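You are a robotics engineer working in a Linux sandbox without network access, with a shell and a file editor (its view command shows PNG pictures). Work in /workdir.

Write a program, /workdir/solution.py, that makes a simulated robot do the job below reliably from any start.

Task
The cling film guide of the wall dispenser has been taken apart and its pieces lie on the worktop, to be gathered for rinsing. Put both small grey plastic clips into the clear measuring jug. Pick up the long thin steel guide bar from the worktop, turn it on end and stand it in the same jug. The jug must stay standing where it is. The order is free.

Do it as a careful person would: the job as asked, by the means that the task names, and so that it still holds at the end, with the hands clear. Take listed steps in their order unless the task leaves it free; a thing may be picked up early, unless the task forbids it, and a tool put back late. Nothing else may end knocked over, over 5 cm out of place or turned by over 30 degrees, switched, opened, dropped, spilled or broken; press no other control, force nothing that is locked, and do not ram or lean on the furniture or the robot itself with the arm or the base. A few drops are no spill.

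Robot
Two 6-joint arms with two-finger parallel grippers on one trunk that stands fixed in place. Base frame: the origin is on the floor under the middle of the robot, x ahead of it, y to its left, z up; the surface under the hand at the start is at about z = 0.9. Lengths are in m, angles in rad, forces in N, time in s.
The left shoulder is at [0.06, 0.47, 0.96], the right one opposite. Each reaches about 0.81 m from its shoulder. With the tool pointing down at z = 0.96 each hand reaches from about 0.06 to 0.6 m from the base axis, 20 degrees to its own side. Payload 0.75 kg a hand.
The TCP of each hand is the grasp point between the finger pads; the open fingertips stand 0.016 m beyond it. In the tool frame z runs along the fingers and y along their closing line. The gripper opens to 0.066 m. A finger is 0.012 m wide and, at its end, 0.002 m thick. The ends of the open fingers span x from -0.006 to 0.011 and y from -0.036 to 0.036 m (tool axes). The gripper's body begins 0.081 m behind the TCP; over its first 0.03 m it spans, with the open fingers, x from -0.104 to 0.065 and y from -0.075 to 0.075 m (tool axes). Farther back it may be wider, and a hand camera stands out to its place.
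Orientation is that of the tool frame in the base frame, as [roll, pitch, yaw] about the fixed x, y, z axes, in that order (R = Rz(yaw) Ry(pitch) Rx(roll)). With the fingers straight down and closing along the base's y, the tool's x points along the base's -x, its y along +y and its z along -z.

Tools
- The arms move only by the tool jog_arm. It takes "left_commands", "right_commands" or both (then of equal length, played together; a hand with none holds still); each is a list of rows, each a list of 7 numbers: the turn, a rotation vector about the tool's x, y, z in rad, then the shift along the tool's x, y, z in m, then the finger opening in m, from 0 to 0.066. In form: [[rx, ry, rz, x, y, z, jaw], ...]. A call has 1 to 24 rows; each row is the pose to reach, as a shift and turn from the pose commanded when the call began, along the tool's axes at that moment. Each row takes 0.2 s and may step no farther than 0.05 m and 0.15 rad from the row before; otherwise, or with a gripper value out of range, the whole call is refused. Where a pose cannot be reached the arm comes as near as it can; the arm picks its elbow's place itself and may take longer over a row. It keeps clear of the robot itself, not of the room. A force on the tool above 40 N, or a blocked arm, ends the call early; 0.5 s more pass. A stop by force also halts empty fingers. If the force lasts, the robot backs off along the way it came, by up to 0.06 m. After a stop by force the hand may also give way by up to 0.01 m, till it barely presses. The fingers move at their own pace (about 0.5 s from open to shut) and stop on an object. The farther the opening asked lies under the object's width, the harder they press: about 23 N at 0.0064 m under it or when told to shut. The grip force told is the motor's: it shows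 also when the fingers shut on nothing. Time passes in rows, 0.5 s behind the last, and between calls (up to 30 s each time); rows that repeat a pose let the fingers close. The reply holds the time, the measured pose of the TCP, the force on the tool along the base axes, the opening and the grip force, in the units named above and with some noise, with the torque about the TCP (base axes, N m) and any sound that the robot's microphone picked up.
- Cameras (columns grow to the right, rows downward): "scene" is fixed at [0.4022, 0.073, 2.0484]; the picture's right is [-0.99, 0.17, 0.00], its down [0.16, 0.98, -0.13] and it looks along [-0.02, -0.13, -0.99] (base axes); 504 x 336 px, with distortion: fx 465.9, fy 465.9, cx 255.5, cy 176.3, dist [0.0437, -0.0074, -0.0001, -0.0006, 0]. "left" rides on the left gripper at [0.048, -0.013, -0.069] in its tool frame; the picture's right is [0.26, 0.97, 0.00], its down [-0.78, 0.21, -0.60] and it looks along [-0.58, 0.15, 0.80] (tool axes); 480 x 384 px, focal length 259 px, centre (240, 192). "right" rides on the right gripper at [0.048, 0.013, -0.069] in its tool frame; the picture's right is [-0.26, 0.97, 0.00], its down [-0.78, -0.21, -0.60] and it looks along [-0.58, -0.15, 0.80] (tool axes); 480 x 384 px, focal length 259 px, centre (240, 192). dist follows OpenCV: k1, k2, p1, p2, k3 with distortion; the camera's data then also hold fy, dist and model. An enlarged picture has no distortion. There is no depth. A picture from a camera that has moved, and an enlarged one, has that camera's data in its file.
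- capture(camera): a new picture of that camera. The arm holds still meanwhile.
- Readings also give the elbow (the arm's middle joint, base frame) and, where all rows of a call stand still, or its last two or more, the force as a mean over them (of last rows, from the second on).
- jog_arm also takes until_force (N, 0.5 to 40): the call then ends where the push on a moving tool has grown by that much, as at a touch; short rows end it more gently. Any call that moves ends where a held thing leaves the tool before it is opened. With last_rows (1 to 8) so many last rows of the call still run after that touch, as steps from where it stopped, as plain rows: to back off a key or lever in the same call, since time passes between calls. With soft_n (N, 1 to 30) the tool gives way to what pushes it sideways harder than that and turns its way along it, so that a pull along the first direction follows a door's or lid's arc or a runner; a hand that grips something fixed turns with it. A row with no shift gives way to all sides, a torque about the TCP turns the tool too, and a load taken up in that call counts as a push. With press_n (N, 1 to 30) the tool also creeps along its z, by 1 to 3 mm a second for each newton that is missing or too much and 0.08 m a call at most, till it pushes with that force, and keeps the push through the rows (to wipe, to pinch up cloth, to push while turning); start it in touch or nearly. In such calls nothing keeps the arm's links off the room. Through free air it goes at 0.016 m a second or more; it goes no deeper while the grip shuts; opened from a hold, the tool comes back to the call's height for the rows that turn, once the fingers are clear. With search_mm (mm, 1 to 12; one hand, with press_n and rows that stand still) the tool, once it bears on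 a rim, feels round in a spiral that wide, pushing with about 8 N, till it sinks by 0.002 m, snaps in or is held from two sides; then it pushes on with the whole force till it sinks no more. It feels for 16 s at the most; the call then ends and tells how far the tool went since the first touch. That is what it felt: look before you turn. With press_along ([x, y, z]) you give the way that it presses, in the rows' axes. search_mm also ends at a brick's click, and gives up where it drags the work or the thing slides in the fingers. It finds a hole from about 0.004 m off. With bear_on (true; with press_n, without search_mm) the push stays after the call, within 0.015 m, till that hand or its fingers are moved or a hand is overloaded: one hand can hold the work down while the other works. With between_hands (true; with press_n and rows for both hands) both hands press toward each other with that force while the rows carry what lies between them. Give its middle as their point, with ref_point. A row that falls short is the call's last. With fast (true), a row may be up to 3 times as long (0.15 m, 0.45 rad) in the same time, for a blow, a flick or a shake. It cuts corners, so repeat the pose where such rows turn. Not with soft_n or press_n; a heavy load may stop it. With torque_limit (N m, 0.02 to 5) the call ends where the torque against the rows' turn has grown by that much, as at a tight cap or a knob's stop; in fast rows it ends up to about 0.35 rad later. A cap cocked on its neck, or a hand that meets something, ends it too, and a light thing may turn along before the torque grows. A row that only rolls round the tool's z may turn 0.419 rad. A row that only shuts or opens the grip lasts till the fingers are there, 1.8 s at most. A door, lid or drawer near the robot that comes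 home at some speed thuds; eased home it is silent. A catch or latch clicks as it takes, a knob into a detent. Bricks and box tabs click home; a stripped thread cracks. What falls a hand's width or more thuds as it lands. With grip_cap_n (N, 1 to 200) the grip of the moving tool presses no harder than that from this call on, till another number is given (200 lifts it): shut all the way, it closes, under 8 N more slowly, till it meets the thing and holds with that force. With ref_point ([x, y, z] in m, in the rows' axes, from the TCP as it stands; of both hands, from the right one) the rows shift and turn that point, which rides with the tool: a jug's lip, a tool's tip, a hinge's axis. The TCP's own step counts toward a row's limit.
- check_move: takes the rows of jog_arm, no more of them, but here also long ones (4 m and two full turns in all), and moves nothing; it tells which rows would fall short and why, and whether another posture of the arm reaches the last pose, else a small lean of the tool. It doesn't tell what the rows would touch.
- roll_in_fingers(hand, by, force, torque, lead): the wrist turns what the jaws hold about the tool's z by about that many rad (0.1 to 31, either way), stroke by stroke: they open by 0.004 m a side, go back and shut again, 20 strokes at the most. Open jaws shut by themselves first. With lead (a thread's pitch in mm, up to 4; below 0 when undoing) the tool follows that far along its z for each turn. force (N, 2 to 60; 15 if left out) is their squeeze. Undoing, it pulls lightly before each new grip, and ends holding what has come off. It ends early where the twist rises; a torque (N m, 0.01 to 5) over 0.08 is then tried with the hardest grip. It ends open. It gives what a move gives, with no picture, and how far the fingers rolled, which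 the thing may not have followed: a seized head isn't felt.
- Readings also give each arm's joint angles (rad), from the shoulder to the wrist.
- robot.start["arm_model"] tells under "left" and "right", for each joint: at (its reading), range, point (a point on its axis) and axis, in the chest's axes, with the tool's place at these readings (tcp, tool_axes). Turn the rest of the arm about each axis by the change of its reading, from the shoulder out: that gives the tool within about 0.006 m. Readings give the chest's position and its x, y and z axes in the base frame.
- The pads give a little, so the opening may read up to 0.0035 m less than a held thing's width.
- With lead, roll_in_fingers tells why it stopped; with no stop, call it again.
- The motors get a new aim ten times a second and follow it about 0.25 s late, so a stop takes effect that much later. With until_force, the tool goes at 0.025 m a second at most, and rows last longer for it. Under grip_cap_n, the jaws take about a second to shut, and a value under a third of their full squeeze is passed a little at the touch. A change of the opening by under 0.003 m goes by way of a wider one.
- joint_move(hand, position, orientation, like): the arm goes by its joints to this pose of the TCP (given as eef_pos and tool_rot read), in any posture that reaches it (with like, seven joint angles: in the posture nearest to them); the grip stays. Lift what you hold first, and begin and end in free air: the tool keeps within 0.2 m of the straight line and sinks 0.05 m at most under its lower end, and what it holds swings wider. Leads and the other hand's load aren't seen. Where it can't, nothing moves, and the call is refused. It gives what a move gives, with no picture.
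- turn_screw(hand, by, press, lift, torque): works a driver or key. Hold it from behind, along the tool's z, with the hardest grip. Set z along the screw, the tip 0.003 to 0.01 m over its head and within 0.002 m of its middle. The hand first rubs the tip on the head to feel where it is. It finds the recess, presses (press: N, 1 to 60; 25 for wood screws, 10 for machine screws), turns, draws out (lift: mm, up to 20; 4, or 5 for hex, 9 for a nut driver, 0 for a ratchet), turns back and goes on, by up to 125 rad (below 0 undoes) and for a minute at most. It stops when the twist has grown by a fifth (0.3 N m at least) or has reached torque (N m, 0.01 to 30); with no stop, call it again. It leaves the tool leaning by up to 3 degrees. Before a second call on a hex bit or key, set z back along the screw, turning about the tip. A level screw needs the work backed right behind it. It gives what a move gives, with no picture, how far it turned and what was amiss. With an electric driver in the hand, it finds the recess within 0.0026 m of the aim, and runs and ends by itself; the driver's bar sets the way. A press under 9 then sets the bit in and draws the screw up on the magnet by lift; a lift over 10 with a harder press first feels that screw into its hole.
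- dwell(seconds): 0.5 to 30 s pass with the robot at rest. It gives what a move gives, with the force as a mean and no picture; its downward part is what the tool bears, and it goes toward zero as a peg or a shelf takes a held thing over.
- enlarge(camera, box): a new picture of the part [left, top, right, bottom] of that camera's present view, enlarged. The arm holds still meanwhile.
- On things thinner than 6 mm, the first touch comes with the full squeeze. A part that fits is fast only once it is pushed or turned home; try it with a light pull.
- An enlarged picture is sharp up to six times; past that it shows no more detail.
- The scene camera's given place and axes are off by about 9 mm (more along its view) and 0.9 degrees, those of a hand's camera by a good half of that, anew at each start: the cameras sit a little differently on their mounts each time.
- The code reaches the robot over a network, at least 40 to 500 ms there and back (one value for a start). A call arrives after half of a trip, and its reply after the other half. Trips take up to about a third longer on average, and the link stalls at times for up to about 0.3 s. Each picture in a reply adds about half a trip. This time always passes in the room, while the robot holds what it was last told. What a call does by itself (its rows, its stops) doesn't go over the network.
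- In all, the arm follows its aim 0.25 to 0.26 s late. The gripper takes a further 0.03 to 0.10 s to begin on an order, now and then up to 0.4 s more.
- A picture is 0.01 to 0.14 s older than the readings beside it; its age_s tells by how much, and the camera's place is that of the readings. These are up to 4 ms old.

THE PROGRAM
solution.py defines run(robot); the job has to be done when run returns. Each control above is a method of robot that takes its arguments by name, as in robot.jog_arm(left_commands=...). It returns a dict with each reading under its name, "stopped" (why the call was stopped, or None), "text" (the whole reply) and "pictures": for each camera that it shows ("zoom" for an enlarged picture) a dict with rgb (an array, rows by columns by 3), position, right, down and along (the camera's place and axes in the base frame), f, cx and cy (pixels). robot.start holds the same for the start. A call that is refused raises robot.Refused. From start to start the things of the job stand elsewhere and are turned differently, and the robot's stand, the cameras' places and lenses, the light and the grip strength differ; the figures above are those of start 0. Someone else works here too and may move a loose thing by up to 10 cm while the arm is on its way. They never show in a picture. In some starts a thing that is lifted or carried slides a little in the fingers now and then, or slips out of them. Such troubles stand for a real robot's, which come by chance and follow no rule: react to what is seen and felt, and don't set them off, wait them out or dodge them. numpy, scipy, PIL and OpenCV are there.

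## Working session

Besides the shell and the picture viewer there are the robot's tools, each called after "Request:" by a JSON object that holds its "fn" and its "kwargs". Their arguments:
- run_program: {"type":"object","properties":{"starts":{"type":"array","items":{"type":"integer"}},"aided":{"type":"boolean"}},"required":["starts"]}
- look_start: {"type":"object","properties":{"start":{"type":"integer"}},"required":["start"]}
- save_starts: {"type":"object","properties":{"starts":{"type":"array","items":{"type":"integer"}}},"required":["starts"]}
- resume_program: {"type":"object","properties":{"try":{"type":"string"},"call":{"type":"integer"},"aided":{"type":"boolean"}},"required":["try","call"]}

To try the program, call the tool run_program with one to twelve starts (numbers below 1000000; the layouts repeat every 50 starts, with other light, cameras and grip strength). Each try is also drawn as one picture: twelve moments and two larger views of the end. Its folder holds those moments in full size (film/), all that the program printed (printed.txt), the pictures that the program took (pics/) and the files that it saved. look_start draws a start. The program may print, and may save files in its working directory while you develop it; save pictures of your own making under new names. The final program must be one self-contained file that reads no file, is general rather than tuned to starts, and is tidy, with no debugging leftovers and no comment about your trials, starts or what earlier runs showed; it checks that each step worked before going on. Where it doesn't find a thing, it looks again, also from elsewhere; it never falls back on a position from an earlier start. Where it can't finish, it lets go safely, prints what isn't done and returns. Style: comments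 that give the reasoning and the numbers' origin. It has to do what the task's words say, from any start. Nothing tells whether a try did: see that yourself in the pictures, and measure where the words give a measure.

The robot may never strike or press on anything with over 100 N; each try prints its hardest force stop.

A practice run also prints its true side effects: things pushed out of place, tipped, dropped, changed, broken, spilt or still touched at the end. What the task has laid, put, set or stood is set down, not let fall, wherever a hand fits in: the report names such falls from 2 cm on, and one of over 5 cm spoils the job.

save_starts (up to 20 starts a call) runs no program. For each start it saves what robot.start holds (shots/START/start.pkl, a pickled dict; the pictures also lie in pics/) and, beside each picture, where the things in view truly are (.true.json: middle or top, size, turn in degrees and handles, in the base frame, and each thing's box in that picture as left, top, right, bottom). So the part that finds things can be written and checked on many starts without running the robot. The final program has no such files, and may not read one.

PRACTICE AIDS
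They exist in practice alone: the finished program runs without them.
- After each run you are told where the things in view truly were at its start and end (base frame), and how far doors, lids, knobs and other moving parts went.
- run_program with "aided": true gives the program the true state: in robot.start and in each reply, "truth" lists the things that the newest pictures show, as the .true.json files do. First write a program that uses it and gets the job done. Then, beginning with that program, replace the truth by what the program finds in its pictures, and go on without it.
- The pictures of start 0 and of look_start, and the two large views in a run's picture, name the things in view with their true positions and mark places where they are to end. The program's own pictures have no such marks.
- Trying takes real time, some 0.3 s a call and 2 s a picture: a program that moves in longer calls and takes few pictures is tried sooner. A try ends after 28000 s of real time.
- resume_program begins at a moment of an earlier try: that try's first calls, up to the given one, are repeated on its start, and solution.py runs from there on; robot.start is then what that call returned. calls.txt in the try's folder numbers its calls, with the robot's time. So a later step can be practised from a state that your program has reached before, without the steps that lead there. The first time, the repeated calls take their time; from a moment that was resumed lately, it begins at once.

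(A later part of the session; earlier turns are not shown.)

View /workdir/dev/m.png

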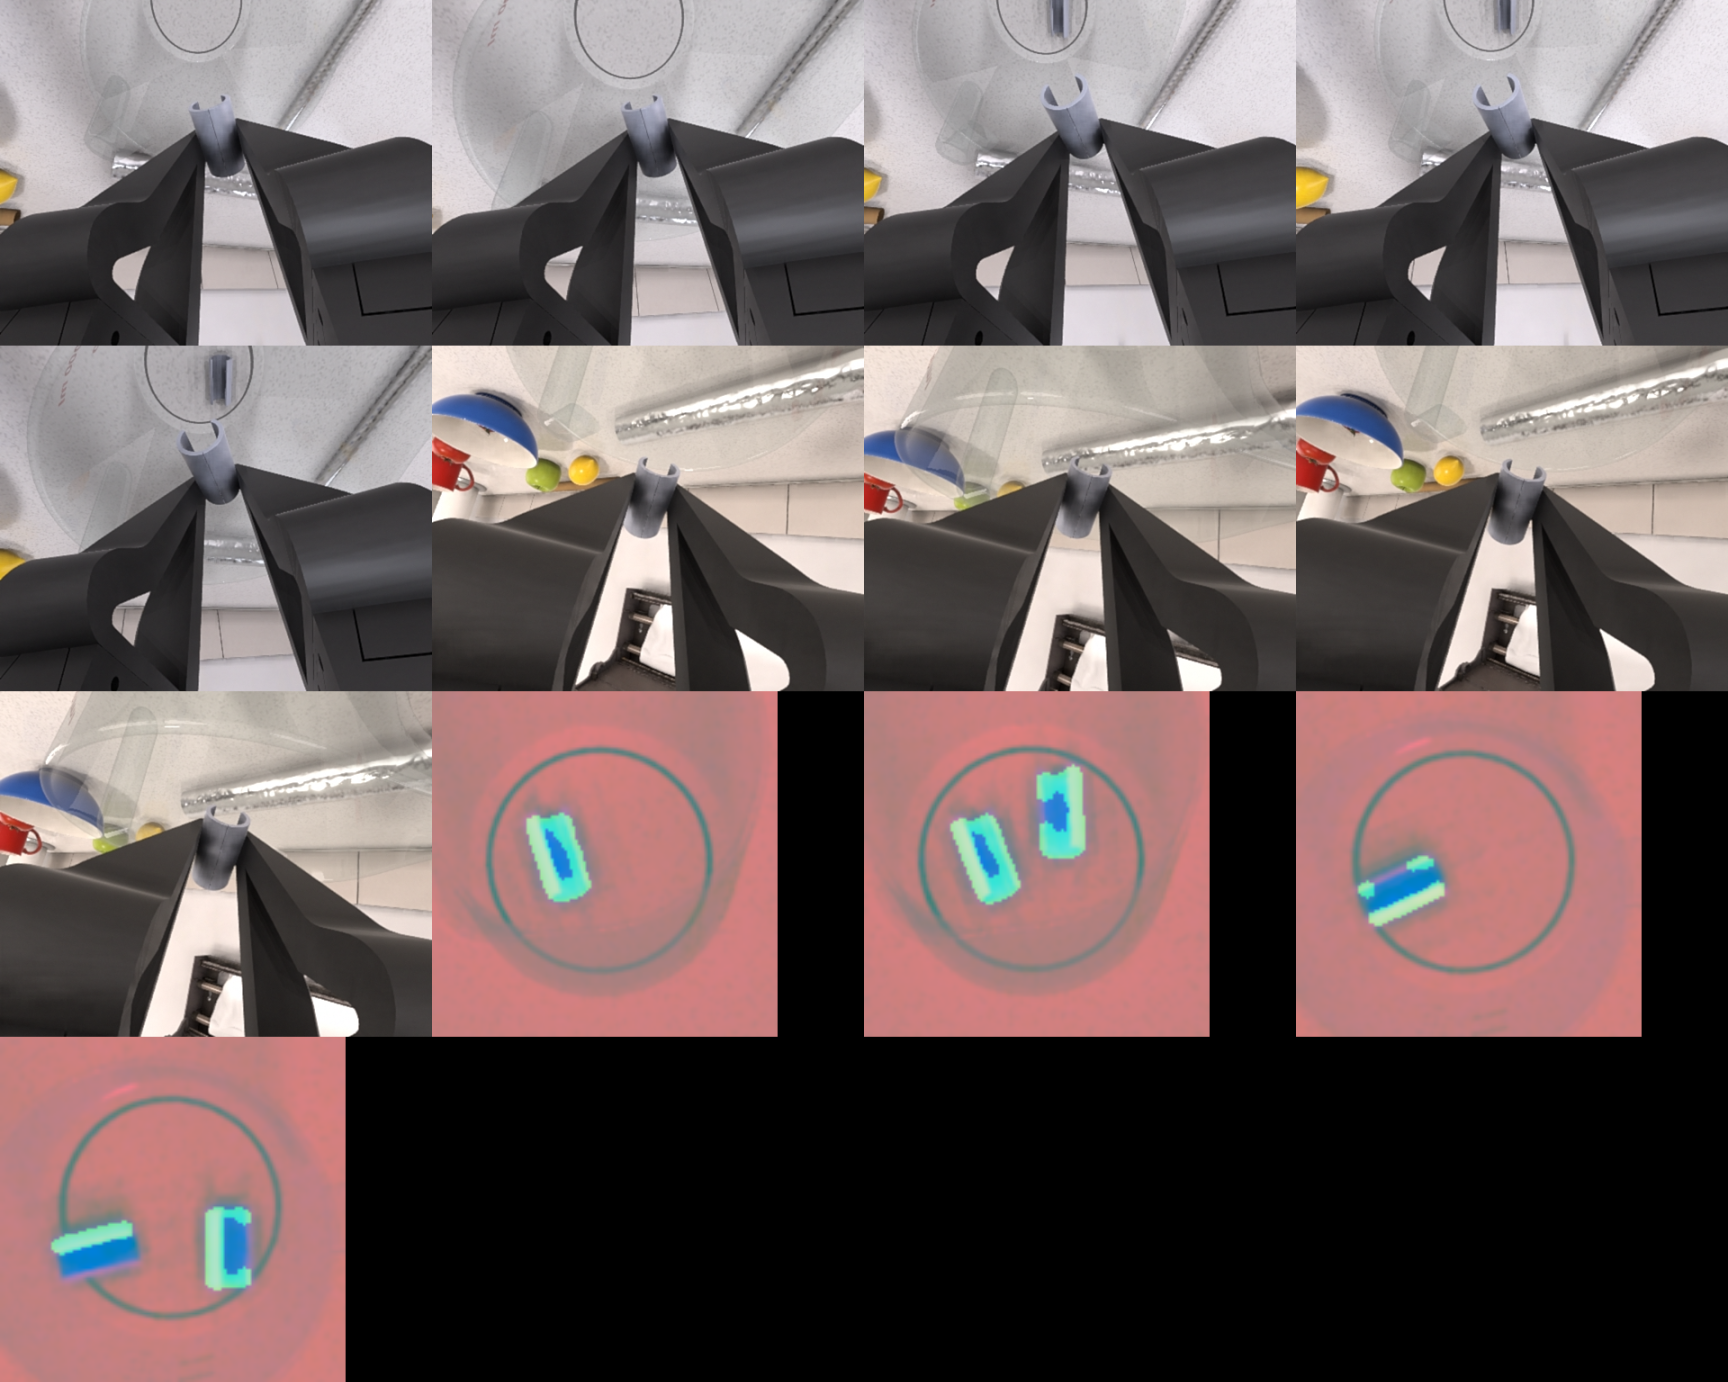

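```bash
cd /workdir && ls && wc -l src/* dev/* && cat src/00_head.py
```

```text
dev
pics
runs
shots
solution.py
src
start0
    153 src/00_head.py
    358 src/10_vision.py
    202 src/20_arm.py
    240 src/40_plan.py
    375 src/50_job.py
    649 dev/aided_full.py
    112 dev/aided_job.py
     47 dev/base.py
      4 dev/build.sh
      7 dev/calls.py
   1328 dev/clean.py
     48 dev/exp2.py
     41 dev/exp3.py
     43 dev/exp4.py
     88 dev/harness.py
     41 dev/kin.py
     39 dev/lib.py
   8243 dev/m.png
   8792 dev/m0.png
     15 dev/mont.py
     18 dev/p2.py
     22 dev/plan_test.py
     27 dev/t1.py
     23 dev/t2.py
     11 dev/t3.py
     14 dev/t4.py
     12 dev/t5.py
     28 dev/util.py
     55 dev/v1.py
     21 dev/v10.py
     14 dev/v2.py
     11 dev/v3.py
     14 dev/v4.py
      3 dev/v5.py
     10 dev/v6.py
     21 dev/v7.py
     10 dev/v8.py
     27 dev/v9.py
  21166 total
"""Gather the two film clips and the guide bar in the measuring jug.

The scene camera finds the things; the hand's own camera guides the last centimetres of each
grasp; the worktop and the jug's floor are found by touch.  The clips go first, because the
standing bar would be in the hand's way.  The scene is looked at afresh before every step, so a
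thing that was moved, missed or lost on the way is simply fetched from where it then lies.

Lengths are in m, angles in rad, places in the base frame.
"""
from itertools import product

import cv2
import numpy as np
from scipy import ndimage
from scipy.optimize import least_squares
from scipy.spatial.transform import Rotation

UP = np.array([0.0, 0.0, 1.0])
DEG, MM = np.pi / 180, 0.001
TOP = 0.9                                   # the worktop's height, from the task

# Sizes of the things, measured on the things themselves.
CLIP_LENGTH, CLIP_RADIUS = 0.030, 0.0082    # a tube, slit along its underside
BAR_LENGTH, BAR_RADIUS = 0.367, 0.007
JUG_HEIGHT, JUG_FLOOR = 0.145, 0.004        # of the rim and of the floor, over the worktop
JUG_FOOT, JUG_RIM = 0.044, 0.060            # outer radii
JUG_RING = 0.0407                           # radius of the dark line round its floor
HANDLE = np.array([[0.060, 0, 0.125], [0.092, 0, 0.125], [0.092, 0, 0.045]])    # middle lines,
SPOUT = np.array([[0.060, 0, 0.130], [0.073, 0, 0.145]])                        # from the foot
CLUTTER = TOP + 0.07                        # the top of the bowls, boxes and fruit round about
RIM = TOP + JUG_HEIGHT
LYING = TOP + 0.007                         # height of the axis of a clip or bar that lies flat

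# The hand, in its tool frame, from the robot's description.
JAW_OPEN = 0.066
TIP = np.array([0.001, 0.0, 0.016])         # the middle between the fingers' ends
PAD = np.array([0.001, 0.0, 0.008])         # where a lying thing's axis is, the tips being down

AREA = (0.14, -0.56), (0.90, 0.56)          # corners of what the arms can reach, and a little more


class Setback(Exception):
    """A step did not work; the job goes on with a fresh look at the scene."""


# ---------------------------------------------------------------- geometry

def unit(v):
    v = np.asarray(v, float)
    return v / np.linalg.norm(v)


def level(v):
    return np.array([v[0], v[1], 0.0])


def heading(angle):
    return np.array([np.cos(angle), np.sin(angle), 0.0])


def bearing(v):
    return float(np.arctan2(v[1], v[0]))


def turn(axis, angle):
    """Rotation about the x, y or z axis (0, 1, 2)."""
    i, j = (axis + 1) % 3, (axis + 2) % 3
    m = np.eye(3)
    m[i, i] = m[j, j] = np.cos(angle)
    m[j, i] = np.sin(angle)
    m[i, j] = -m[j, i]
    return m


def frame(z, x):
    """Axes as columns: z as given, x as near to the given one as it can be."""
    z = unit(z)
    x = unit(x - (x @ z) * z)
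    return np.column_stack([x, np.cross(z, x), z])


def turn_between(first, second):
    """Rotation vector from one orientation to another, in the axes of the first."""
    return Rotation.from_matrix(first.T @ second).as_rotvec()


def pose_between(first, second, part):
    rest = Rotation.from_rotvec(part * turn_between(first[1], second[1])).as_matrix()
    return first[0] + part * (second[0] - first[0]), first[1] @ rest


def shifted(pose, by):
    return pose[0] + by, pose[1]


def placed(points, pose):
    return pose[0] + points @ pose[1].T


def off_segment(points, a, b):
    """Distance of each point from the segment a-b."""
    d = np.subtract(b, a)
    t = np.clip((points - a) @ d / (d @ d), 0, 1)
    return np.linalg.norm(points - a - t[..., None] * d, axis=-1)


class Rod:
    """A clip or the bar: its middle, the direction of its axis, its length and radius."""

    def __init__(self, middle, axis, length, radius):
        self.middle, self.axis = np.array(middle, float), unit(axis)
        self.length, self.radius = length, radius

    def ends(self):
        return self.middle - self.axis * self.length / 2, self.middle + self.axis * self.length / 2

    def points(self):
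        return np.linspace(*self.ends(), max(3, int(self.length / 0.015)))

    def gap(self, points):
        return off_segment(points, *self.ends()) - self.radius

    def in_tool(self, pose):
        return Rod((self.middle - pose[0]) @ pose[1], self.axis @ pose[1], self.length, self.radius)

    def carried(self, pose):
        return Rod(pose[0] + pose[1] @ self.middle, pose[1] @ self.axis, self.length, self.radius)


def clip_at(middle, yaw):
    return Rod(middle, heading(yaw), CLIP_LENGTH, CLIP_RADIUS)


def bar_at(middle, yaw):
    return Rod(middle, heading(yaw), BAR_LENGTH, BAR_RADIUS)


class Jug:
    """The jug: the foot of its axis, and the directions in which its handle may point."""

    def __init__(self, foot, handles):
        self.foot, self.handles = np.array([foot[0], foot[1], TOP]), np.array(handles)

    def gap(self, points):
        """Distance of each point from the wall, the handle and the spout opposite it."""
        rel = points - self.foot
        out, around = np.hypot(rel[:, 0], rel[:, 1]), np.arctan2(rel[:, 1], rel[:, 0])
        gaps = [off_segment(np.column_stack([out, rel[:, 2]]), (JUG_FOOT, 0.0), (JUG_RIM, JUG_HEIGHT))]
        facing = np.cos(around[:, None] - self.handles)
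        for cosine, line, half_width in ((facing.max(axis=1), HANDLE, 0.01), (-facing.min(axis=1), SPOUT, 0.0)):
            local = np.column_stack([out * cosine, out * np.sqrt(1 - cosine ** 2), rel[:, 2]])
            gaps += [off_segment(local, a, b) - half_width for a, b in zip(line, line[1:])]
        return np.min(gaps, axis=0)
```

```bash
cd /workdir && cat src/10_vision.py
```

```text
# ---------------------------------------------------------------- seeing

def blur(picture, sigma):
    return cv2.GaussianBlur(picture.astype(np.float32), (0, 0), sigma)


def disc(radius):
    return cv2.getStructuringElement(cv2.MORPH_ELLIPSE, (2 * radius + 1, 2 * radius + 1))


def grown(mask, radius):
    return cv2.dilate(mask.astype(np.uint8), disc(radius)) > 0


def thick(mask, radius):
    """The parts of a mask that a disc of this radius fits in."""
    return cv2.morphologyEx(mask.astype(np.uint8), cv2.MORPH_OPEN, disc(radius)) > 0


def shrunk(picture, times):
    return cv2.resize(picture.astype(np.float32), None, fx=1 / times, fy=1 / times,
                      interpolation=cv2.INTER_AREA)


def spread(colours, known, sigma):
    """A smooth field through the known pixels, carried on over the others."""
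    total = cv2.resize(blur(shrunk(np.dstack([colours * known[..., None], known]), 4), sigma / 4),
                       known.shape[::-1])
    return total[..., :3] / (total[..., 3:] + 1e-6)


def cast(points, eye, height):
    """Where the rays from the eye through the points meet a level plane."""
    return eye + (points - eye) * (height - eye[2]) / (points[..., 2:] - eye[2])


def circle(radius, height, count=24):
    return np.array([heading(a) * radius + UP * height for a in np.arange(count) * 2 * np.pi / count])


class View:
    """A picture without distortion, and the camera that took it."""

    def __init__(self, picture):
        # As logarithms, brightness and colour cast are mere offsets; the 6 calms the grain in black.
        self.light = np.log(picture["rgb"].astype(np.float32) + 6)
        self.eye = np.array(picture["position"], float)
        self.axes = np.column_stack([picture["right"], picture["down"], picture["along"]])
        self.lens = np.array([[picture["f"], 0, picture["cx"] - 0.5],
                              [0, picture["f"], picture["cy"] - 0.5], [0, 0, 1]])

    def pixels(self, points):
        seen = (points - self.eye) @ self.axes @ self.lens.T
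        return seen[..., :2] / seen[..., 2:]

    def ray(self, pixel):
        return unit(self.axes @ np.linalg.solve(self.lens, [pixel[0], pixel[1], 1.0]))

    def flat(self, corner, shape):
        """The picture laid on the level plane through `corner`, and which part of that it covers."""
        warp = self.lens @ self.axes.T @ np.column_stack([[0, MM, 0], [MM, 0, 0], corner - self.eye])
        how = dict(M=warp, dsize=shape[::-1], flags=cv2.INTER_LINEAR | cv2.WARP_INVERSE_MAP)
        ahead = warp[2, 0] * np.arange(shape[1]) + warp[2, 1] * np.arange(shape[0])[:, None] + warp[2, 2] > 0
        seen = cv2.warpPerspective(np.ones(self.light.shape[:2], np.float32), **how) > 0.5
        return cv2.warpPerspective(self.light, borderMode=cv2.BORDER_REPLICATE, **how), seen & ahead

    def fingertip(self, expected, way, radius):
        """The pixel of a black finger that lies farthest along `way` near the expected one.

        Returns None where the black runs on to the edge of the search, as before a dark ground.
        """
        grey = self.light.mean(axis=2)
        parts, count = ndimage.label(thick(grey < np.percentile(grey, 80) - 0.7, 1))
        rows, columns = np.nonzero((np.bincount(parts.ravel())[parts] > 3000) & (parts > 0))
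        off = np.column_stack([columns, rows]) - expected
        off = off[np.linalg.norm(off, axis=1) < radius]
        if len(off) == 0:
            return None
        ahead = off @ unit(way)
        tip = off[ahead > ahead.max() - 1].mean(axis=0)
        return expected + tip + unit(way) if np.linalg.norm(tip) < 0.85 * radius else None


class Chart:
    """Views from one place, laid flat at the height of lying things, a pixel to the millimetre.

    Rows run along x and columns along y.  Each pixel is told as its difference from the bare
    worktop there: `shade` in brightness, `blue` and `green` in tint (0.1 is a tenth).
    """

    def __init__(self, views, low, high):
        self.corner, self.eye = np.array([low[0], low[1], LYING]), views[0].eye
        shape = tuple(4 * int(round((high[i] - low[i]) / MM / 4)) for i in (0, 1))
        whole, self.seen = views[0].flat(self.corner, shape)
        light = whole.copy()
        for view in views[1:]:              # enlarged parts: each has an exposure of its own
            part, seen = view.flat(self.corner, shape)
            light[seen] = (part + spread(whole - part, seen & self.seen, 40))[seen]
        if not self.seen.any():
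            raise Setback("the camera does not see the worktop")

        # The worktop is the commonest bright colour; then it is followed into light and shadow.
        smooth, colours = blur(light, 1.5), light[self.seen][::7]
        grey = colours.mean(axis=1)
        worktop = np.median(colours[grey >= np.percentile(grey, 85) - 0.5], axis=0)
        for shade, tint, sigma in ((0.45, 0.13, 40), (0.12, 0.05, 30)):
            off = smooth - worktop
            bare = self.seen & (np.abs(off.mean(axis=2)) < shade) & (np.ptp(off, axis=2) < tint)
            worktop = worktop + spread(light - worktop, bare, sigma)
        self.shade = blur((light - worktop).mean(axis=2), 0.7)
        red, green, blue = cv2.split(blur(light - worktop, 1.0))
        self.blue, self.green = blue - (red + green) / 2, green - (red + blue) / 2
        # The robot is black, under half as bright as the worktop; nothing shows behind it.
        self.open = self.seen & ~grown(thick(self.shade < -0.75, 5) | ~self.seen, 3)

    def spot(self, pixels):
        return self.corner + np.insert(np.asarray(pixels, float) * MM, 2, 0, axis=-1)

    def pixels(self, points):
        return (cast(points, self.eye, LYING) - self.corner)[..., :2] / MM

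    def read(self, layer, points):
        return ndimage.map_coordinates(layer, np.moveaxis(self.pixels(points), -1, 0), float, order=0)

    def covered(self, points):
        """Mask of what a convex thing with these points hides."""
        mask = np.zeros(self.seen.shape, np.uint8)
        cv2.fillConvexPoly(mask, cv2.convexHull(self.pixels(points)[:, ::-1].round().astype(np.int32)), 1)
        return mask > 0

    # ---- clips

    def clip_mask(self):
        """The clips' grey plastic is 0.1 bluer than the worktop, the blue crockery far more so."""
        crockery = grown(thick((self.blue > 0.22) & (self.shade > -0.75), 1), 6)
        return thick(self.seen & (self.blue > 0.045) & (self.shade > -0.75) & ~crockery, 2)

    def clips(self):
        """The clips in view."""
        parts, _ = ndimage.label(self.clip_mask())
        found = []
        for index, box in enumerate(ndimage.find_objects(parts), 1):
            box = tuple(slice(max(0, side.start - 12), side.stop + 12) for side in box)
            part, blue = parts[box] == index, self.blue[box]
            around = grown(part, 10) & ~grown(part, 4) & self.open[box] & (parts[box] == 0)
            # A clip covers 500 pixels when it lies, 200 on end; a bluish shadow has no clear edge.
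            if not 150 < part.sum() < 1600 or around.sum() < 50:
                continue
            ground = np.median(blue[around])
            if np.median(blue[part]) < ground + 0.05 or np.percentile(blue[part], 95) > ground + 0.17:
                continue
            points = self.spot(np.argwhere(part) + [box[0].start, box[1].start])
            fits = [self.fit_clip(points)]
            if fits[0][1] > 0.002 and part.sum() > 700:     # two that touch
                rel = points - points.mean(axis=0)
                side = rel @ np.linalg.svd(rel, full_matrices=False)[2][0] > 0
                fits = [self.fit_clip(points[half]) for half in (side, ~side)]
            found += [clip for clip, misfit in fits if misfit < 0.0028]
        return found

    def fit_clip(self, points):
        """The clip, lying or on end, whose outline reaches as far as these points; and the misfit."""
        ways, middle = circle(1.0, 0.0), points.mean(axis=0)
        on_end = np.vstack([circle(CLIP_RADIUS, end * CLIP_LENGTH / 2) for end in (-1, 1)])
        lying = np.maximum(on_end[:, ::-1], [-1, -1, TOP - LYING])
        shapes = [(heading(yaw), lying @ turn(2, yaw).T) for yaw in np.arange(0, 180, 3) * DEG]
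        shapes.append((UP, on_end + UP * (TOP + CLIP_LENGTH / 2 - LYING)))
        reach, fits = (points @ ways.T).max(axis=0), []
        for axis, shape in shapes:
            miss = reach - (cast(middle + shape, self.eye, LYING) @ ways.T).max(axis=0)
            shift = 2 * miss @ ways / len(ways)
            rest = miss - ways @ shift
            fits.append((Rod(middle + shift, axis, CLIP_LENGTH, CLIP_RADIUS),
                         rest.std() + 0.3 * abs(rest.mean()) + 0.0005 * axis[2]))
        return min(fits, key=lambda fit: fit[1])

    def clips_in(self, jug):
        """How many clips lie in the jug, by the area that they cover; one may lie on the other."""
        area = (self.clip_mask() & self.covered(jug.foot + circle(JUG_FOOT, 0.01))).sum()
        return int(area > 120) + int(area > 620)

    # ---- jug

    def jug(self):
        """The jug, by the thin dark ring round its floor, or None.

        The ring is 0.2 darker than its sides, the worktop's speckles far less; a whole ring
        scores 0.12, and nothing else over 0.05.  Round fruit has an edge as well, but is coloured.
        """
        line = np.minimum(cv2.morphologyEx(self.shade, cv2.MORPH_BLACKHAT, disc(3)), 0.15) * self.open
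        off = np.abs(np.hypot(*np.mgrid[-50:51, -50:51]) - JUG_RING / MM)
        on, beside = np.exp(-off ** 2 / 2), np.exp(-(off - 4.5) ** 2 / 2)
        score = cv2.filter2D(line, -1, on / on.sum() - beside / beside.sum())
        score *= cv2.blur(np.float32(np.hypot(self.blue, self.green) > 0.25), (61, 61)) < 0.2
        best = np.unravel_index(score.argmax(), score.shape)
        shown = self.read(self.open, self.spot(best) + circle(JUG_RING, 0.0)).mean()
        if score[best] < max(0.035, 0.06 * shown):
            return None
        foot = level(cast(self.spot(best), self.eye, TOP + JUG_FLOOR / 2)) + TOP * UP
        return Jug(foot, self.handles(foot))

    def behind_jug(self, foot):
        return self.covered(foot + np.vstack([circle(JUG_FOOT, 0.0), circle(JUG_RIM, JUG_HEIGHT)]))

    def handles(self, foot):
        """The directions in which the handle may point: its clear plastic is 0.012 greener than
        what lies beside it.  Where it would be hidden, the picture speaks neither for nor against.
        """
        plain = self.open & ~grown(self.behind_jug(foot), 4) & (np.abs(self.green) < 0.03)
        line = np.vstack([np.linspace(a, b, 12) for a, b in zip(HANDLE, HANDLE[1:])])
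        angles = np.arange(0, 360, 6) * DEG
        points = np.array([[foot + line @ turn(2, angle + side * DEG).T for side in (0, -20, 20)]
                           for angle in angles])
        shown, green = self.read(plain, points) > 0.99, self.read(blur(self.green, 2), points)
        beside = (green * shown)[:, 1:].sum(axis=1) / np.maximum(1, shown[:, 1:].sum(axis=1))
        votes = (np.clip(green[:, 0] - beside, 0, 0.01) - 0.004) * shown[:, 0]
        score = votes.sum(axis=1)
        return angles[score > score.max() - 0.025]

    # ---- bar

    def band(self, yaws, length, ends, step, near=None):
        """The best place for a streaky band as wide as the bar: its score, middle and yaw.

        Steel mirrors the room as streaks along its length.  With the gradient's angle doubled,
        both sides of a streak add up, while the worktop's speckles cancel.  Streaks beside the
        band (the foil roll, the drawers' handles) count against it, and with `ends` also those
        that run on past it (the worktop's edge).  `step` is the search's grid in pixels.
        """
        slope = (cv2.Sobel(self.shade, -1, 0, 1) + 1j * cv2.Sobel(self.shade, -1, 1, 0)) / 8
        size = np.abs(slope) + 1e-9
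        streaks = np.minimum(size / 0.05, 1) * (slope / size) ** 2 * self.open
        cosine, sine = shrunk(streaks.real, step), shrunk(streaks.imag, step)
        half = int((length / 2 + 0.045) / MM / step)
        x, y = np.mgrid[-half:half + 1, -half:half + 1] * MM * step
        allowed = True if near is None else shrunk(near, step) > 0.5
        best = -1.0, None, None
        for yaw in yaws:
            along, across = np.abs(x * np.cos(yaw) + y * np.sin(yaw)), np.abs(y * np.cos(yaw) - x * np.sin(yaw))
            strip = np.clip((0.011 - across) / 0.006, 0, 1)
            inside, past = strip * (along < length / 2), strip * (np.abs(along - length / 2 - 0.022) < 0.02)
            beside = (np.abs(across - 0.023) < 0.007) & (along < length / 2)
            kernel = (inside - ends * past) / inside.sum() - 1.5 * beside / beside.sum()
            score = cv2.filter2D(-cosine * np.cos(2 * yaw) - sine * np.sin(2 * yaw), -1, kernel,
                                 borderType=cv2.BORDER_CONSTANT) * allowed
            at = np.unravel_index(score.argmax(), score.shape)
            if score[at] > best[0]:
                best = score[at], self.spot((np.array(at) + 0.5) * step - 0.5), yaw
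        return best

    def bar(self):
        """The bar, if it lies in view; then it scores 0.45 or more."""
        score, middle, yaw = self.band(np.arange(0, 180, 1.5) * DEG, BAR_LENGTH, 2.0, 2)
        return bar_at(middle, yaw) if score > 0.3 else None

    def bar_near(self, bar, point):
        """The bar as a hand sees it: a stretch near `point` tells its side and yaw, or None."""
        x, y = np.ogrid[:self.seen.shape[0], :self.seen.shape[1]]
        row, column = self.pixels(point)
        yaws = bearing(bar.axis) + np.arange(-18, 19) * DEG
        score, middle, yaw = self.band(yaws, 0.14, 0.0, 1, np.hypot(x - row, y - column) < 55)
        if score < 0.25:
            return None
        axis = heading(yaw)
        return bar_at(middle + axis * ((point - middle) @ axis + (bar.middle - point) @ bar.axis), yaw)

    def changed(self, *earlier):
        """How surely (0 to 1) each pixel shows a thing that is in none of the earlier charts.

        Upright, the bar mirrors the worktop and hardly stands out.  But the worktop's speckles
        cancel between two pictures, to under 0.01, except where it hides them; the median takes
        out the arm's soft shadow.
        """
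        least = np.ones(self.seen.shape, np.float32)
        for chart in earlier:
            both = self.open & chart.open
            step = np.clip((self.shade - chart.shade) * both * 400 + 128, 0, 255).astype(np.uint8)
            fine = blur(cv2.absdiff(step, cv2.medianBlur(step, 61)) / 400, 1.5)
            least = np.minimum(least, np.where(both, (fine - 0.008) / 0.014, 1))
        return np.maximum(least, 0)

    def held_foot(self, bar, *earlier):
        """Where the foot of the held bar is, taking its height as expected; None if unseen.

        It is sought as the round end of a band of changed pixels that comes from the hand.
        """
        foot = bar.ends()[0]
        at = self.pixels(foot)
        radius = BAR_RADIUS / MM * (self.eye[2] - LYING) / (self.eye[2] - foot[2])
        toward = self.pixels(bar.middle) - at
        vote = (2 * self.changed(*earlier) - 1) * self.open
        grid = np.moveaxis(np.mgrid[-50:51, -50:51], 0, -1).astype(float)
        x, y = np.ogrid[:vote.shape[0], :vote.shape[1]]
        off = np.hypot(x - at[0], y - at[1])
        best = 0.0, None
        for angle in bearing(toward) + np.arange(-60, 61, 10) * DEG:
            way = heading(angle)[:2]
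            out = off_segment(grid, np.zeros(2), 35 * way) - radius
            inside, around = out < 0, (out > 3) & (out < 12) & (grid @ way < 20)
            score = cv2.filter2D(vote.astype(np.float32), -1, inside / inside.sum() - around / around.sum())
            score = (score / 2 - 0.1 * (off / 70) ** 2) * (off < 80)
            if score.max() > best[0]:
                best = score.max(), np.unravel_index(score.argmax(), score.shape)
        return cast(self.spot(best[1]), self.eye, foot[2]) if best[0] > 0.55 else None

    def leaning_bar(self, jug, earlier):
        """The bar if it stands in the jug, its foot at one wall and its side on the rim opposite."""
        changed, best = blur(self.changed(earlier), 2), (0.0, None)
        for azimuth, lean, aside in product(np.arange(0, 360, 3) * DEG, (27, 32, 37), (-0.012, 0, 0.012)):
            side = heading(azimuth)
            axis = side * np.sin(lean * DEG) + UP * np.cos(lean * DEG)
            foot = jug.foot + JUG_FLOOR * UP + (BAR_RADIUS - JUG_RING) * side + aside * np.cross(UP, side)
            bar = Rod(foot + axis * BAR_LENGTH / 2, axis, BAR_LENGTH, BAR_RADIUS)
            points = bar.points()[4:]       # the foot is dimmed by the jug
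            shown = self.read(self.open, points)
            score = (self.read(changed, points) * shown).sum() / max(shown.sum(), 10)
            if score > best[0]:
                best = score, bar
        return best[1] if best[0] > 0.75 else None

    # ---- everything else

    def clutter(self):
        """A function for the distance of points from the crockery and food, which are coloured."""
        parts, _ = ndimage.label(self.open & (np.hypot(self.blue, self.green) > 0.25))
        away = ndimage.distance_transform_edt((np.bincount(parts.ravel())[parts] < 200) | (parts == 0)) * MM

        def gap(points):
            at = self.pixels(points * [1, 1, 0] + (CLUTTER - 0.02) * UP).astype(int)
            rows, columns = np.clip(at, 0, np.array(away.shape) - 1).T
            return np.hypot(away[rows, columns], np.maximum(0, points[:, 2] - CLUTTER))
        return gap


class Overhead:
    """The scene camera.  Enlarged three times, it has about a pixel to the millimetre."""

    def __init__(self, robot):
        self.robot = robot
        self.size = np.array(robot.start["pictures"]["scene"]["rgb"].shape[1::-1])

    def view(self, low, high):
        box = [int(round(v)) for v in (*low, *high)]
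        return View(self.robot.enlarge(camera="scene", box=box)["pictures"]["zoom"])

    def chart(self, points=None):
        """The worktop: the whole picture, and those ninths of it enlarged that hold the points."""
        if points is None:
            points = np.array(list(product(*(np.linspace(a, b, 12)[1:-1] for a, b in zip(*AREA)), [TOP])))
        views = [self.view((0, 0), self.size)]
        at = np.clip(views[0].pixels(points), 0, self.size)
        for corner in product((0.0, 0.32, 0.64), repeat=2):
            low, high = self.size * corner, self.size * np.add(corner, 0.36)
            if np.all((at >= low) & (at <= high), axis=1).any():
                views.append(self.view(low, high))
        return Chart(views, *AREA)
```

```bash
cd /workdir && cat src/20_arm.py
```

```text
# ---------------------------------------------------------------- the arms

# The tool's axes with all wrist joints at zero, in the forearm's axes (x along the forearm).
FLANGE = np.array([[0.0, 0.0, 1.0], [0.0, 1.0, 0.0], [-1.0, 0.0, 0.0]])
MOVING = [0, 1, 3, 4, 5, 6]                 # the third of the seven listed joints is fixed


def hand_points(jaw):
    """Points on the fingers, the gripper's body and its camera, in the tool frame.

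    The fingers are wedges that widen from their ends to 0.06 m by 0.035 m; the body is a cross
    of the rail (along y) and a bracket (along x), as wide as the robot's description says.
    """
    points = []
    for z in np.linspace(TIP[2], -0.075, 8):
        part = min(1.0, (TIP[2] - z) / 0.07)
        points += [(TIP[0] + sx * (0.007 + 0.023 * part), sy * (jaw / 2 + 0.002 + 0.033 * part), z)
                   for sx in (-1, 0, 1) for sy in (-1, 1)]
    for z in (-0.081, -0.115):
        points += product((-0.035, 0.0, 0.035), np.linspace(-0.075, 0.075, 9), [z])
        points += product(np.linspace(-0.104, 0.065, 10), (-0.03, 0.0, 0.03), [z])
    points += product((0.035, 0.063), (-0.026, 0.0, 0.026), (-0.057, -0.081))
    points += product((-0.04, 0.04), (-0.04, 0.04), (-0.14, -0.17, -0.2, -0.23))
    return np.array(points)


class Arm:
    """One arm: its kinematics, its newest readings and its moves."""

    def __init__(self, robot, name):
        self.robot, self.name, self.reply, self.jaw = robot, name, robot.start, JAW_OPEN
        self.load = None                    # what the hand holds, as a Rod in the tool frame
        self.grasp = None                   # and how it was taken
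        self.mounts = []                    # measurements of how far its camera sits off its place
        model, chest = robot.start["arm_model"][name], np.array(robot.start["chest position"])
        point, at = np.array(model["point"]) + chest, model["at"]
        upper, fore = point[3] - point[1], point[5] - point[3]
        self.shoulder, self.range = point[1], np.array(model["range"])[MOVING]
        self.upper, self.fore = np.linalg.norm(upper), np.linalg.norm(fore)
        self.hand = np.linalg.norm(model["tcp"] + chest - point[5])
        self.mirror = np.sign(model["axis"][0][2])      # one arm is the other's mirror image
        self.upper_rise = np.arctan2(upper[2], upper[0]) + at[1]        # at zero readings
        self.fore_rise = np.arctan2(fore[2], fore[0]) + at[1] + at[3]
        self.home = self.joints
        self.measure_mount(View(robot.start["pictures"][name]))

    @property
    def joints(self):
        return np.array(self.reply[self.name + "_joint angles"])[MOVING]

    @property
    def pose(self):
        return (np.array(self.reply[self.name + "_eef_pos"]),
                Rotation.from_euler("xyz", self.reply[self.name + "_tool_rot"]).as_matrix())

    @property
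    def width(self):
        return self.reply[self.name + "_gripper_width"]

    def forward(self, q):
        """The tool's pose at joint angles q, and the elbow's place."""
        swing = turn(2, self.mirror * q[0])
        elbow = self.shoulder + (swing @ turn(1, q[1] - self.upper_rise))[:, 0] * self.upper
        fore = swing @ turn(1, q[1] + q[2] - self.fore_rise)
        axes = fore @ turn(0, self.mirror * q[3]) @ turn(1, q[4]) @ turn(0, self.mirror * q[5]) @ FLANGE
        return (elbow + fore[:, 0] * self.fore + axes[:, 2] * self.hand, axes), elbow

    def solve(self, pose, spare=0.02):
        """Joint angles for a pose, or None.

        Only the posture of the start is used (elbow up, wrist bent one way by 0.25 rad or more),
        so that no path crosses a singular pose.  `spare` of the reach, and a like part of each
        joint's range, is kept for corrections.
        """
        wrist = pose[0] - pose[1][:, 2] * self.hand - self.shoulder
        far, a, b = np.linalg.norm(wrist), self.upper, self.fore
        if not 0.2 < far < a + b - spare:
            return None
        swing, rise = bearing(wrist), np.arcsin(wrist[2] / far)
        upper = rise + np.arccos((a * a + far * far - b * b) / (2 * a * far))
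        fore = rise - np.arccos((b * b + far * far - a * a) / (2 * b * far))
        m = (turn(2, swing) @ turn(1, -fore)).T @ pose[1] @ FLANGE.T
        q = np.array([self.mirror * swing, self.upper_rise - upper,
                      self.fore_rise - self.upper_rise + upper - fore,
                      self.mirror * np.arctan2(m[1, 0], -m[2, 0]), np.arccos(np.clip(m[0, 0], -1, 1)),
                      self.mirror * np.arctan2(m[0, 1], m[0, 2])])
        margin = 5 * spare
        inside = np.all(q > self.range[:, 0] + margin) and np.all(q < self.range[:, 1] - margin)
        return q if inside and q[4] > 0.15 + margin else None

    def solve_all(self, poses, spare=0.02):
        """Joint angles for a chain of poses, or None if one fails or a joint would wrap round."""
        chain = []
        for pose in poses:
            q = self.solve(pose, spare)
            if q is None or (chain and np.abs(q - chain[-1]).max() > 1.5):
                return None
            chain.append(q)
        return chain

    def measure_mount(self, view):
        """Note the shift of the camera that puts the fingers' near corners where they show.

        The camera sits some millimetres off its given place, too much for so small a clip.
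        """
        corners = np.array([[0.007, side * (self.width / 2 + 0.001), TIP[2]] for side in (-1, 1)])
        pointing = corners + [[0.0016, 0.0011, 0], [0.0016, -0.0011, 0]]    # halving each corner
        expected = view.pixels(placed(corners, self.pose))
        tips = [view.fingertip(pixel, ahead - pixel, 55)
                for pixel, ahead in zip(expected, view.pixels(placed(pointing, self.pose)))]
        if all(tip is not None for tip in tips):
            fit = least_squares(lambda shift: (view.pixels(placed(corners - shift, self.pose)) - tips).ravel(),
                                np.zeros(3))
            if np.linalg.norm(fit.fun) < 1.8 and np.linalg.norm(fit.x) < 0.025:
                self.mounts.append(fit.x)

    def chart(self, low, high):
        """What the hand's camera sees of the worktop between two corners."""
        view = View(self.robot.capture(camera=self.name)["pictures"][self.name])
        if self.load is None and self.pose[0][2] > CLUTTER:     # lower down, shadows blunt the tips
            self.measure_mount(view)
        if self.mounts:
            view.eye += self.pose[1] @ np.median(self.mounts, axis=0)
        return Chart([view], low, high)

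    def jog(self, rows, **options):
        rows = [[float(v) for v in row] for row in rows]
        self.reply = self.robot.jog_arm(**{self.name + "_commands": rows}, **options)
        return self.reply["stopped"]

    def follow(self, path, pace=1.0, **options):
        """Run along path(0..1), a pose; returns why the move was stopped, or None.

        At pace 1 a row takes 0.035 m or 0.12 rad at most, which leaves room under the limits of
        0.05 m and 0.15 rad; the move starts and ends more slowly, so that nothing is flung.
        """
        parts = np.linspace(0, 1, 41)
        poses = [path(t) for t in parts]
        steps = [max(np.linalg.norm(b[0] - a[0]) / 0.035,
                     np.linalg.norm(turn_between(a[1], b[1])) / 0.12, 1e-6) / pace
                 for a, b in zip(poses, poses[1:])]
        run = np.concatenate([[0], np.cumsum(steps)])
        count = int(np.ceil(run[-1]))
        share = np.ones(count) if count < 3 else np.array([0.4] + [1] * count + [0.4])
        marks = np.concatenate([[0], np.cumsum(share)]) * run[-1] / share.sum()
        poses = [path(t) for t in np.interp(marks, run, parts)]
        for first in range(0, len(poses) - 1, 24):
            p, axes = poses[first]
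            stop = self.jog([[*turn_between(axes, b), *((a - p) @ axes), self.jaw]
                             for a, b in poses[first + 1:first + 25]], **options)
            if stop:
                return stop
        return None

    def check(self, stop):
        if self.load is not None and (self.width < 0.005 or "left the" in (stop or "")):
            self.load = None
            raise Setback("the %s hand lost what it held" % self.name)
        if stop:
            raise Setback("the %s arm was stopped: %s" % (self.name, stop))

    def line(self, goal, pace=1.0):
        start = self.pose
        self.check(self.follow(lambda t: pose_between(start, goal, t), pace))

    def settle(self, goal, within=0.002, pace=1.0):
        """Go straight to a pose and work off what the soft joints leave, up to 0.01 m."""
        self.line(goal, pace)
        for _ in range(3):
            if np.linalg.norm(goal[0] - self.pose[0]) < within:
                break
            self.line(pose_between(self.pose, goal, 0.8))

    def swing(self, stations, pace=1.0):
        """Go by the joints through a list of joint angles."""
        stations = np.array([self.joints] + list(stations))
        marks = np.linspace(0, 1, len(stations))
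        self.check(self.follow(
            lambda t: self.forward([np.interp(t, marks, column) for column in stations.T])[0], pace))

    def touch_down(self, lowest):
        """Sink with a push of 3 N until the hand bears on something; False if it got to `lowest`.

        A plain stop on force would mistake the joints' friction for a touch; pressing discounts
        it.  Eight rows sink about 0.011 m, of which the first may all go into that friction.
        """
        for call in range(12):
            height = self.pose[0][2]
            if height < lowest:
                return False
            down = [float(v) for v in -UP @ self.pose[1]]
            self.check(self.jog([[0, 0, 0, 0, 0, 0, self.jaw]] * 8, press_n=3.0, press_along=down))
            if call and height - self.pose[0][2] < 0.001:
                return True
        return False

    def grip(self, jaw):
        """Open or shut the fingers; three rows give them the 0.5 s that they need."""
        self.jaw = jaw
        self.jog([[0, 0, 0, 0, 0, 0, jaw]] * 3)
```

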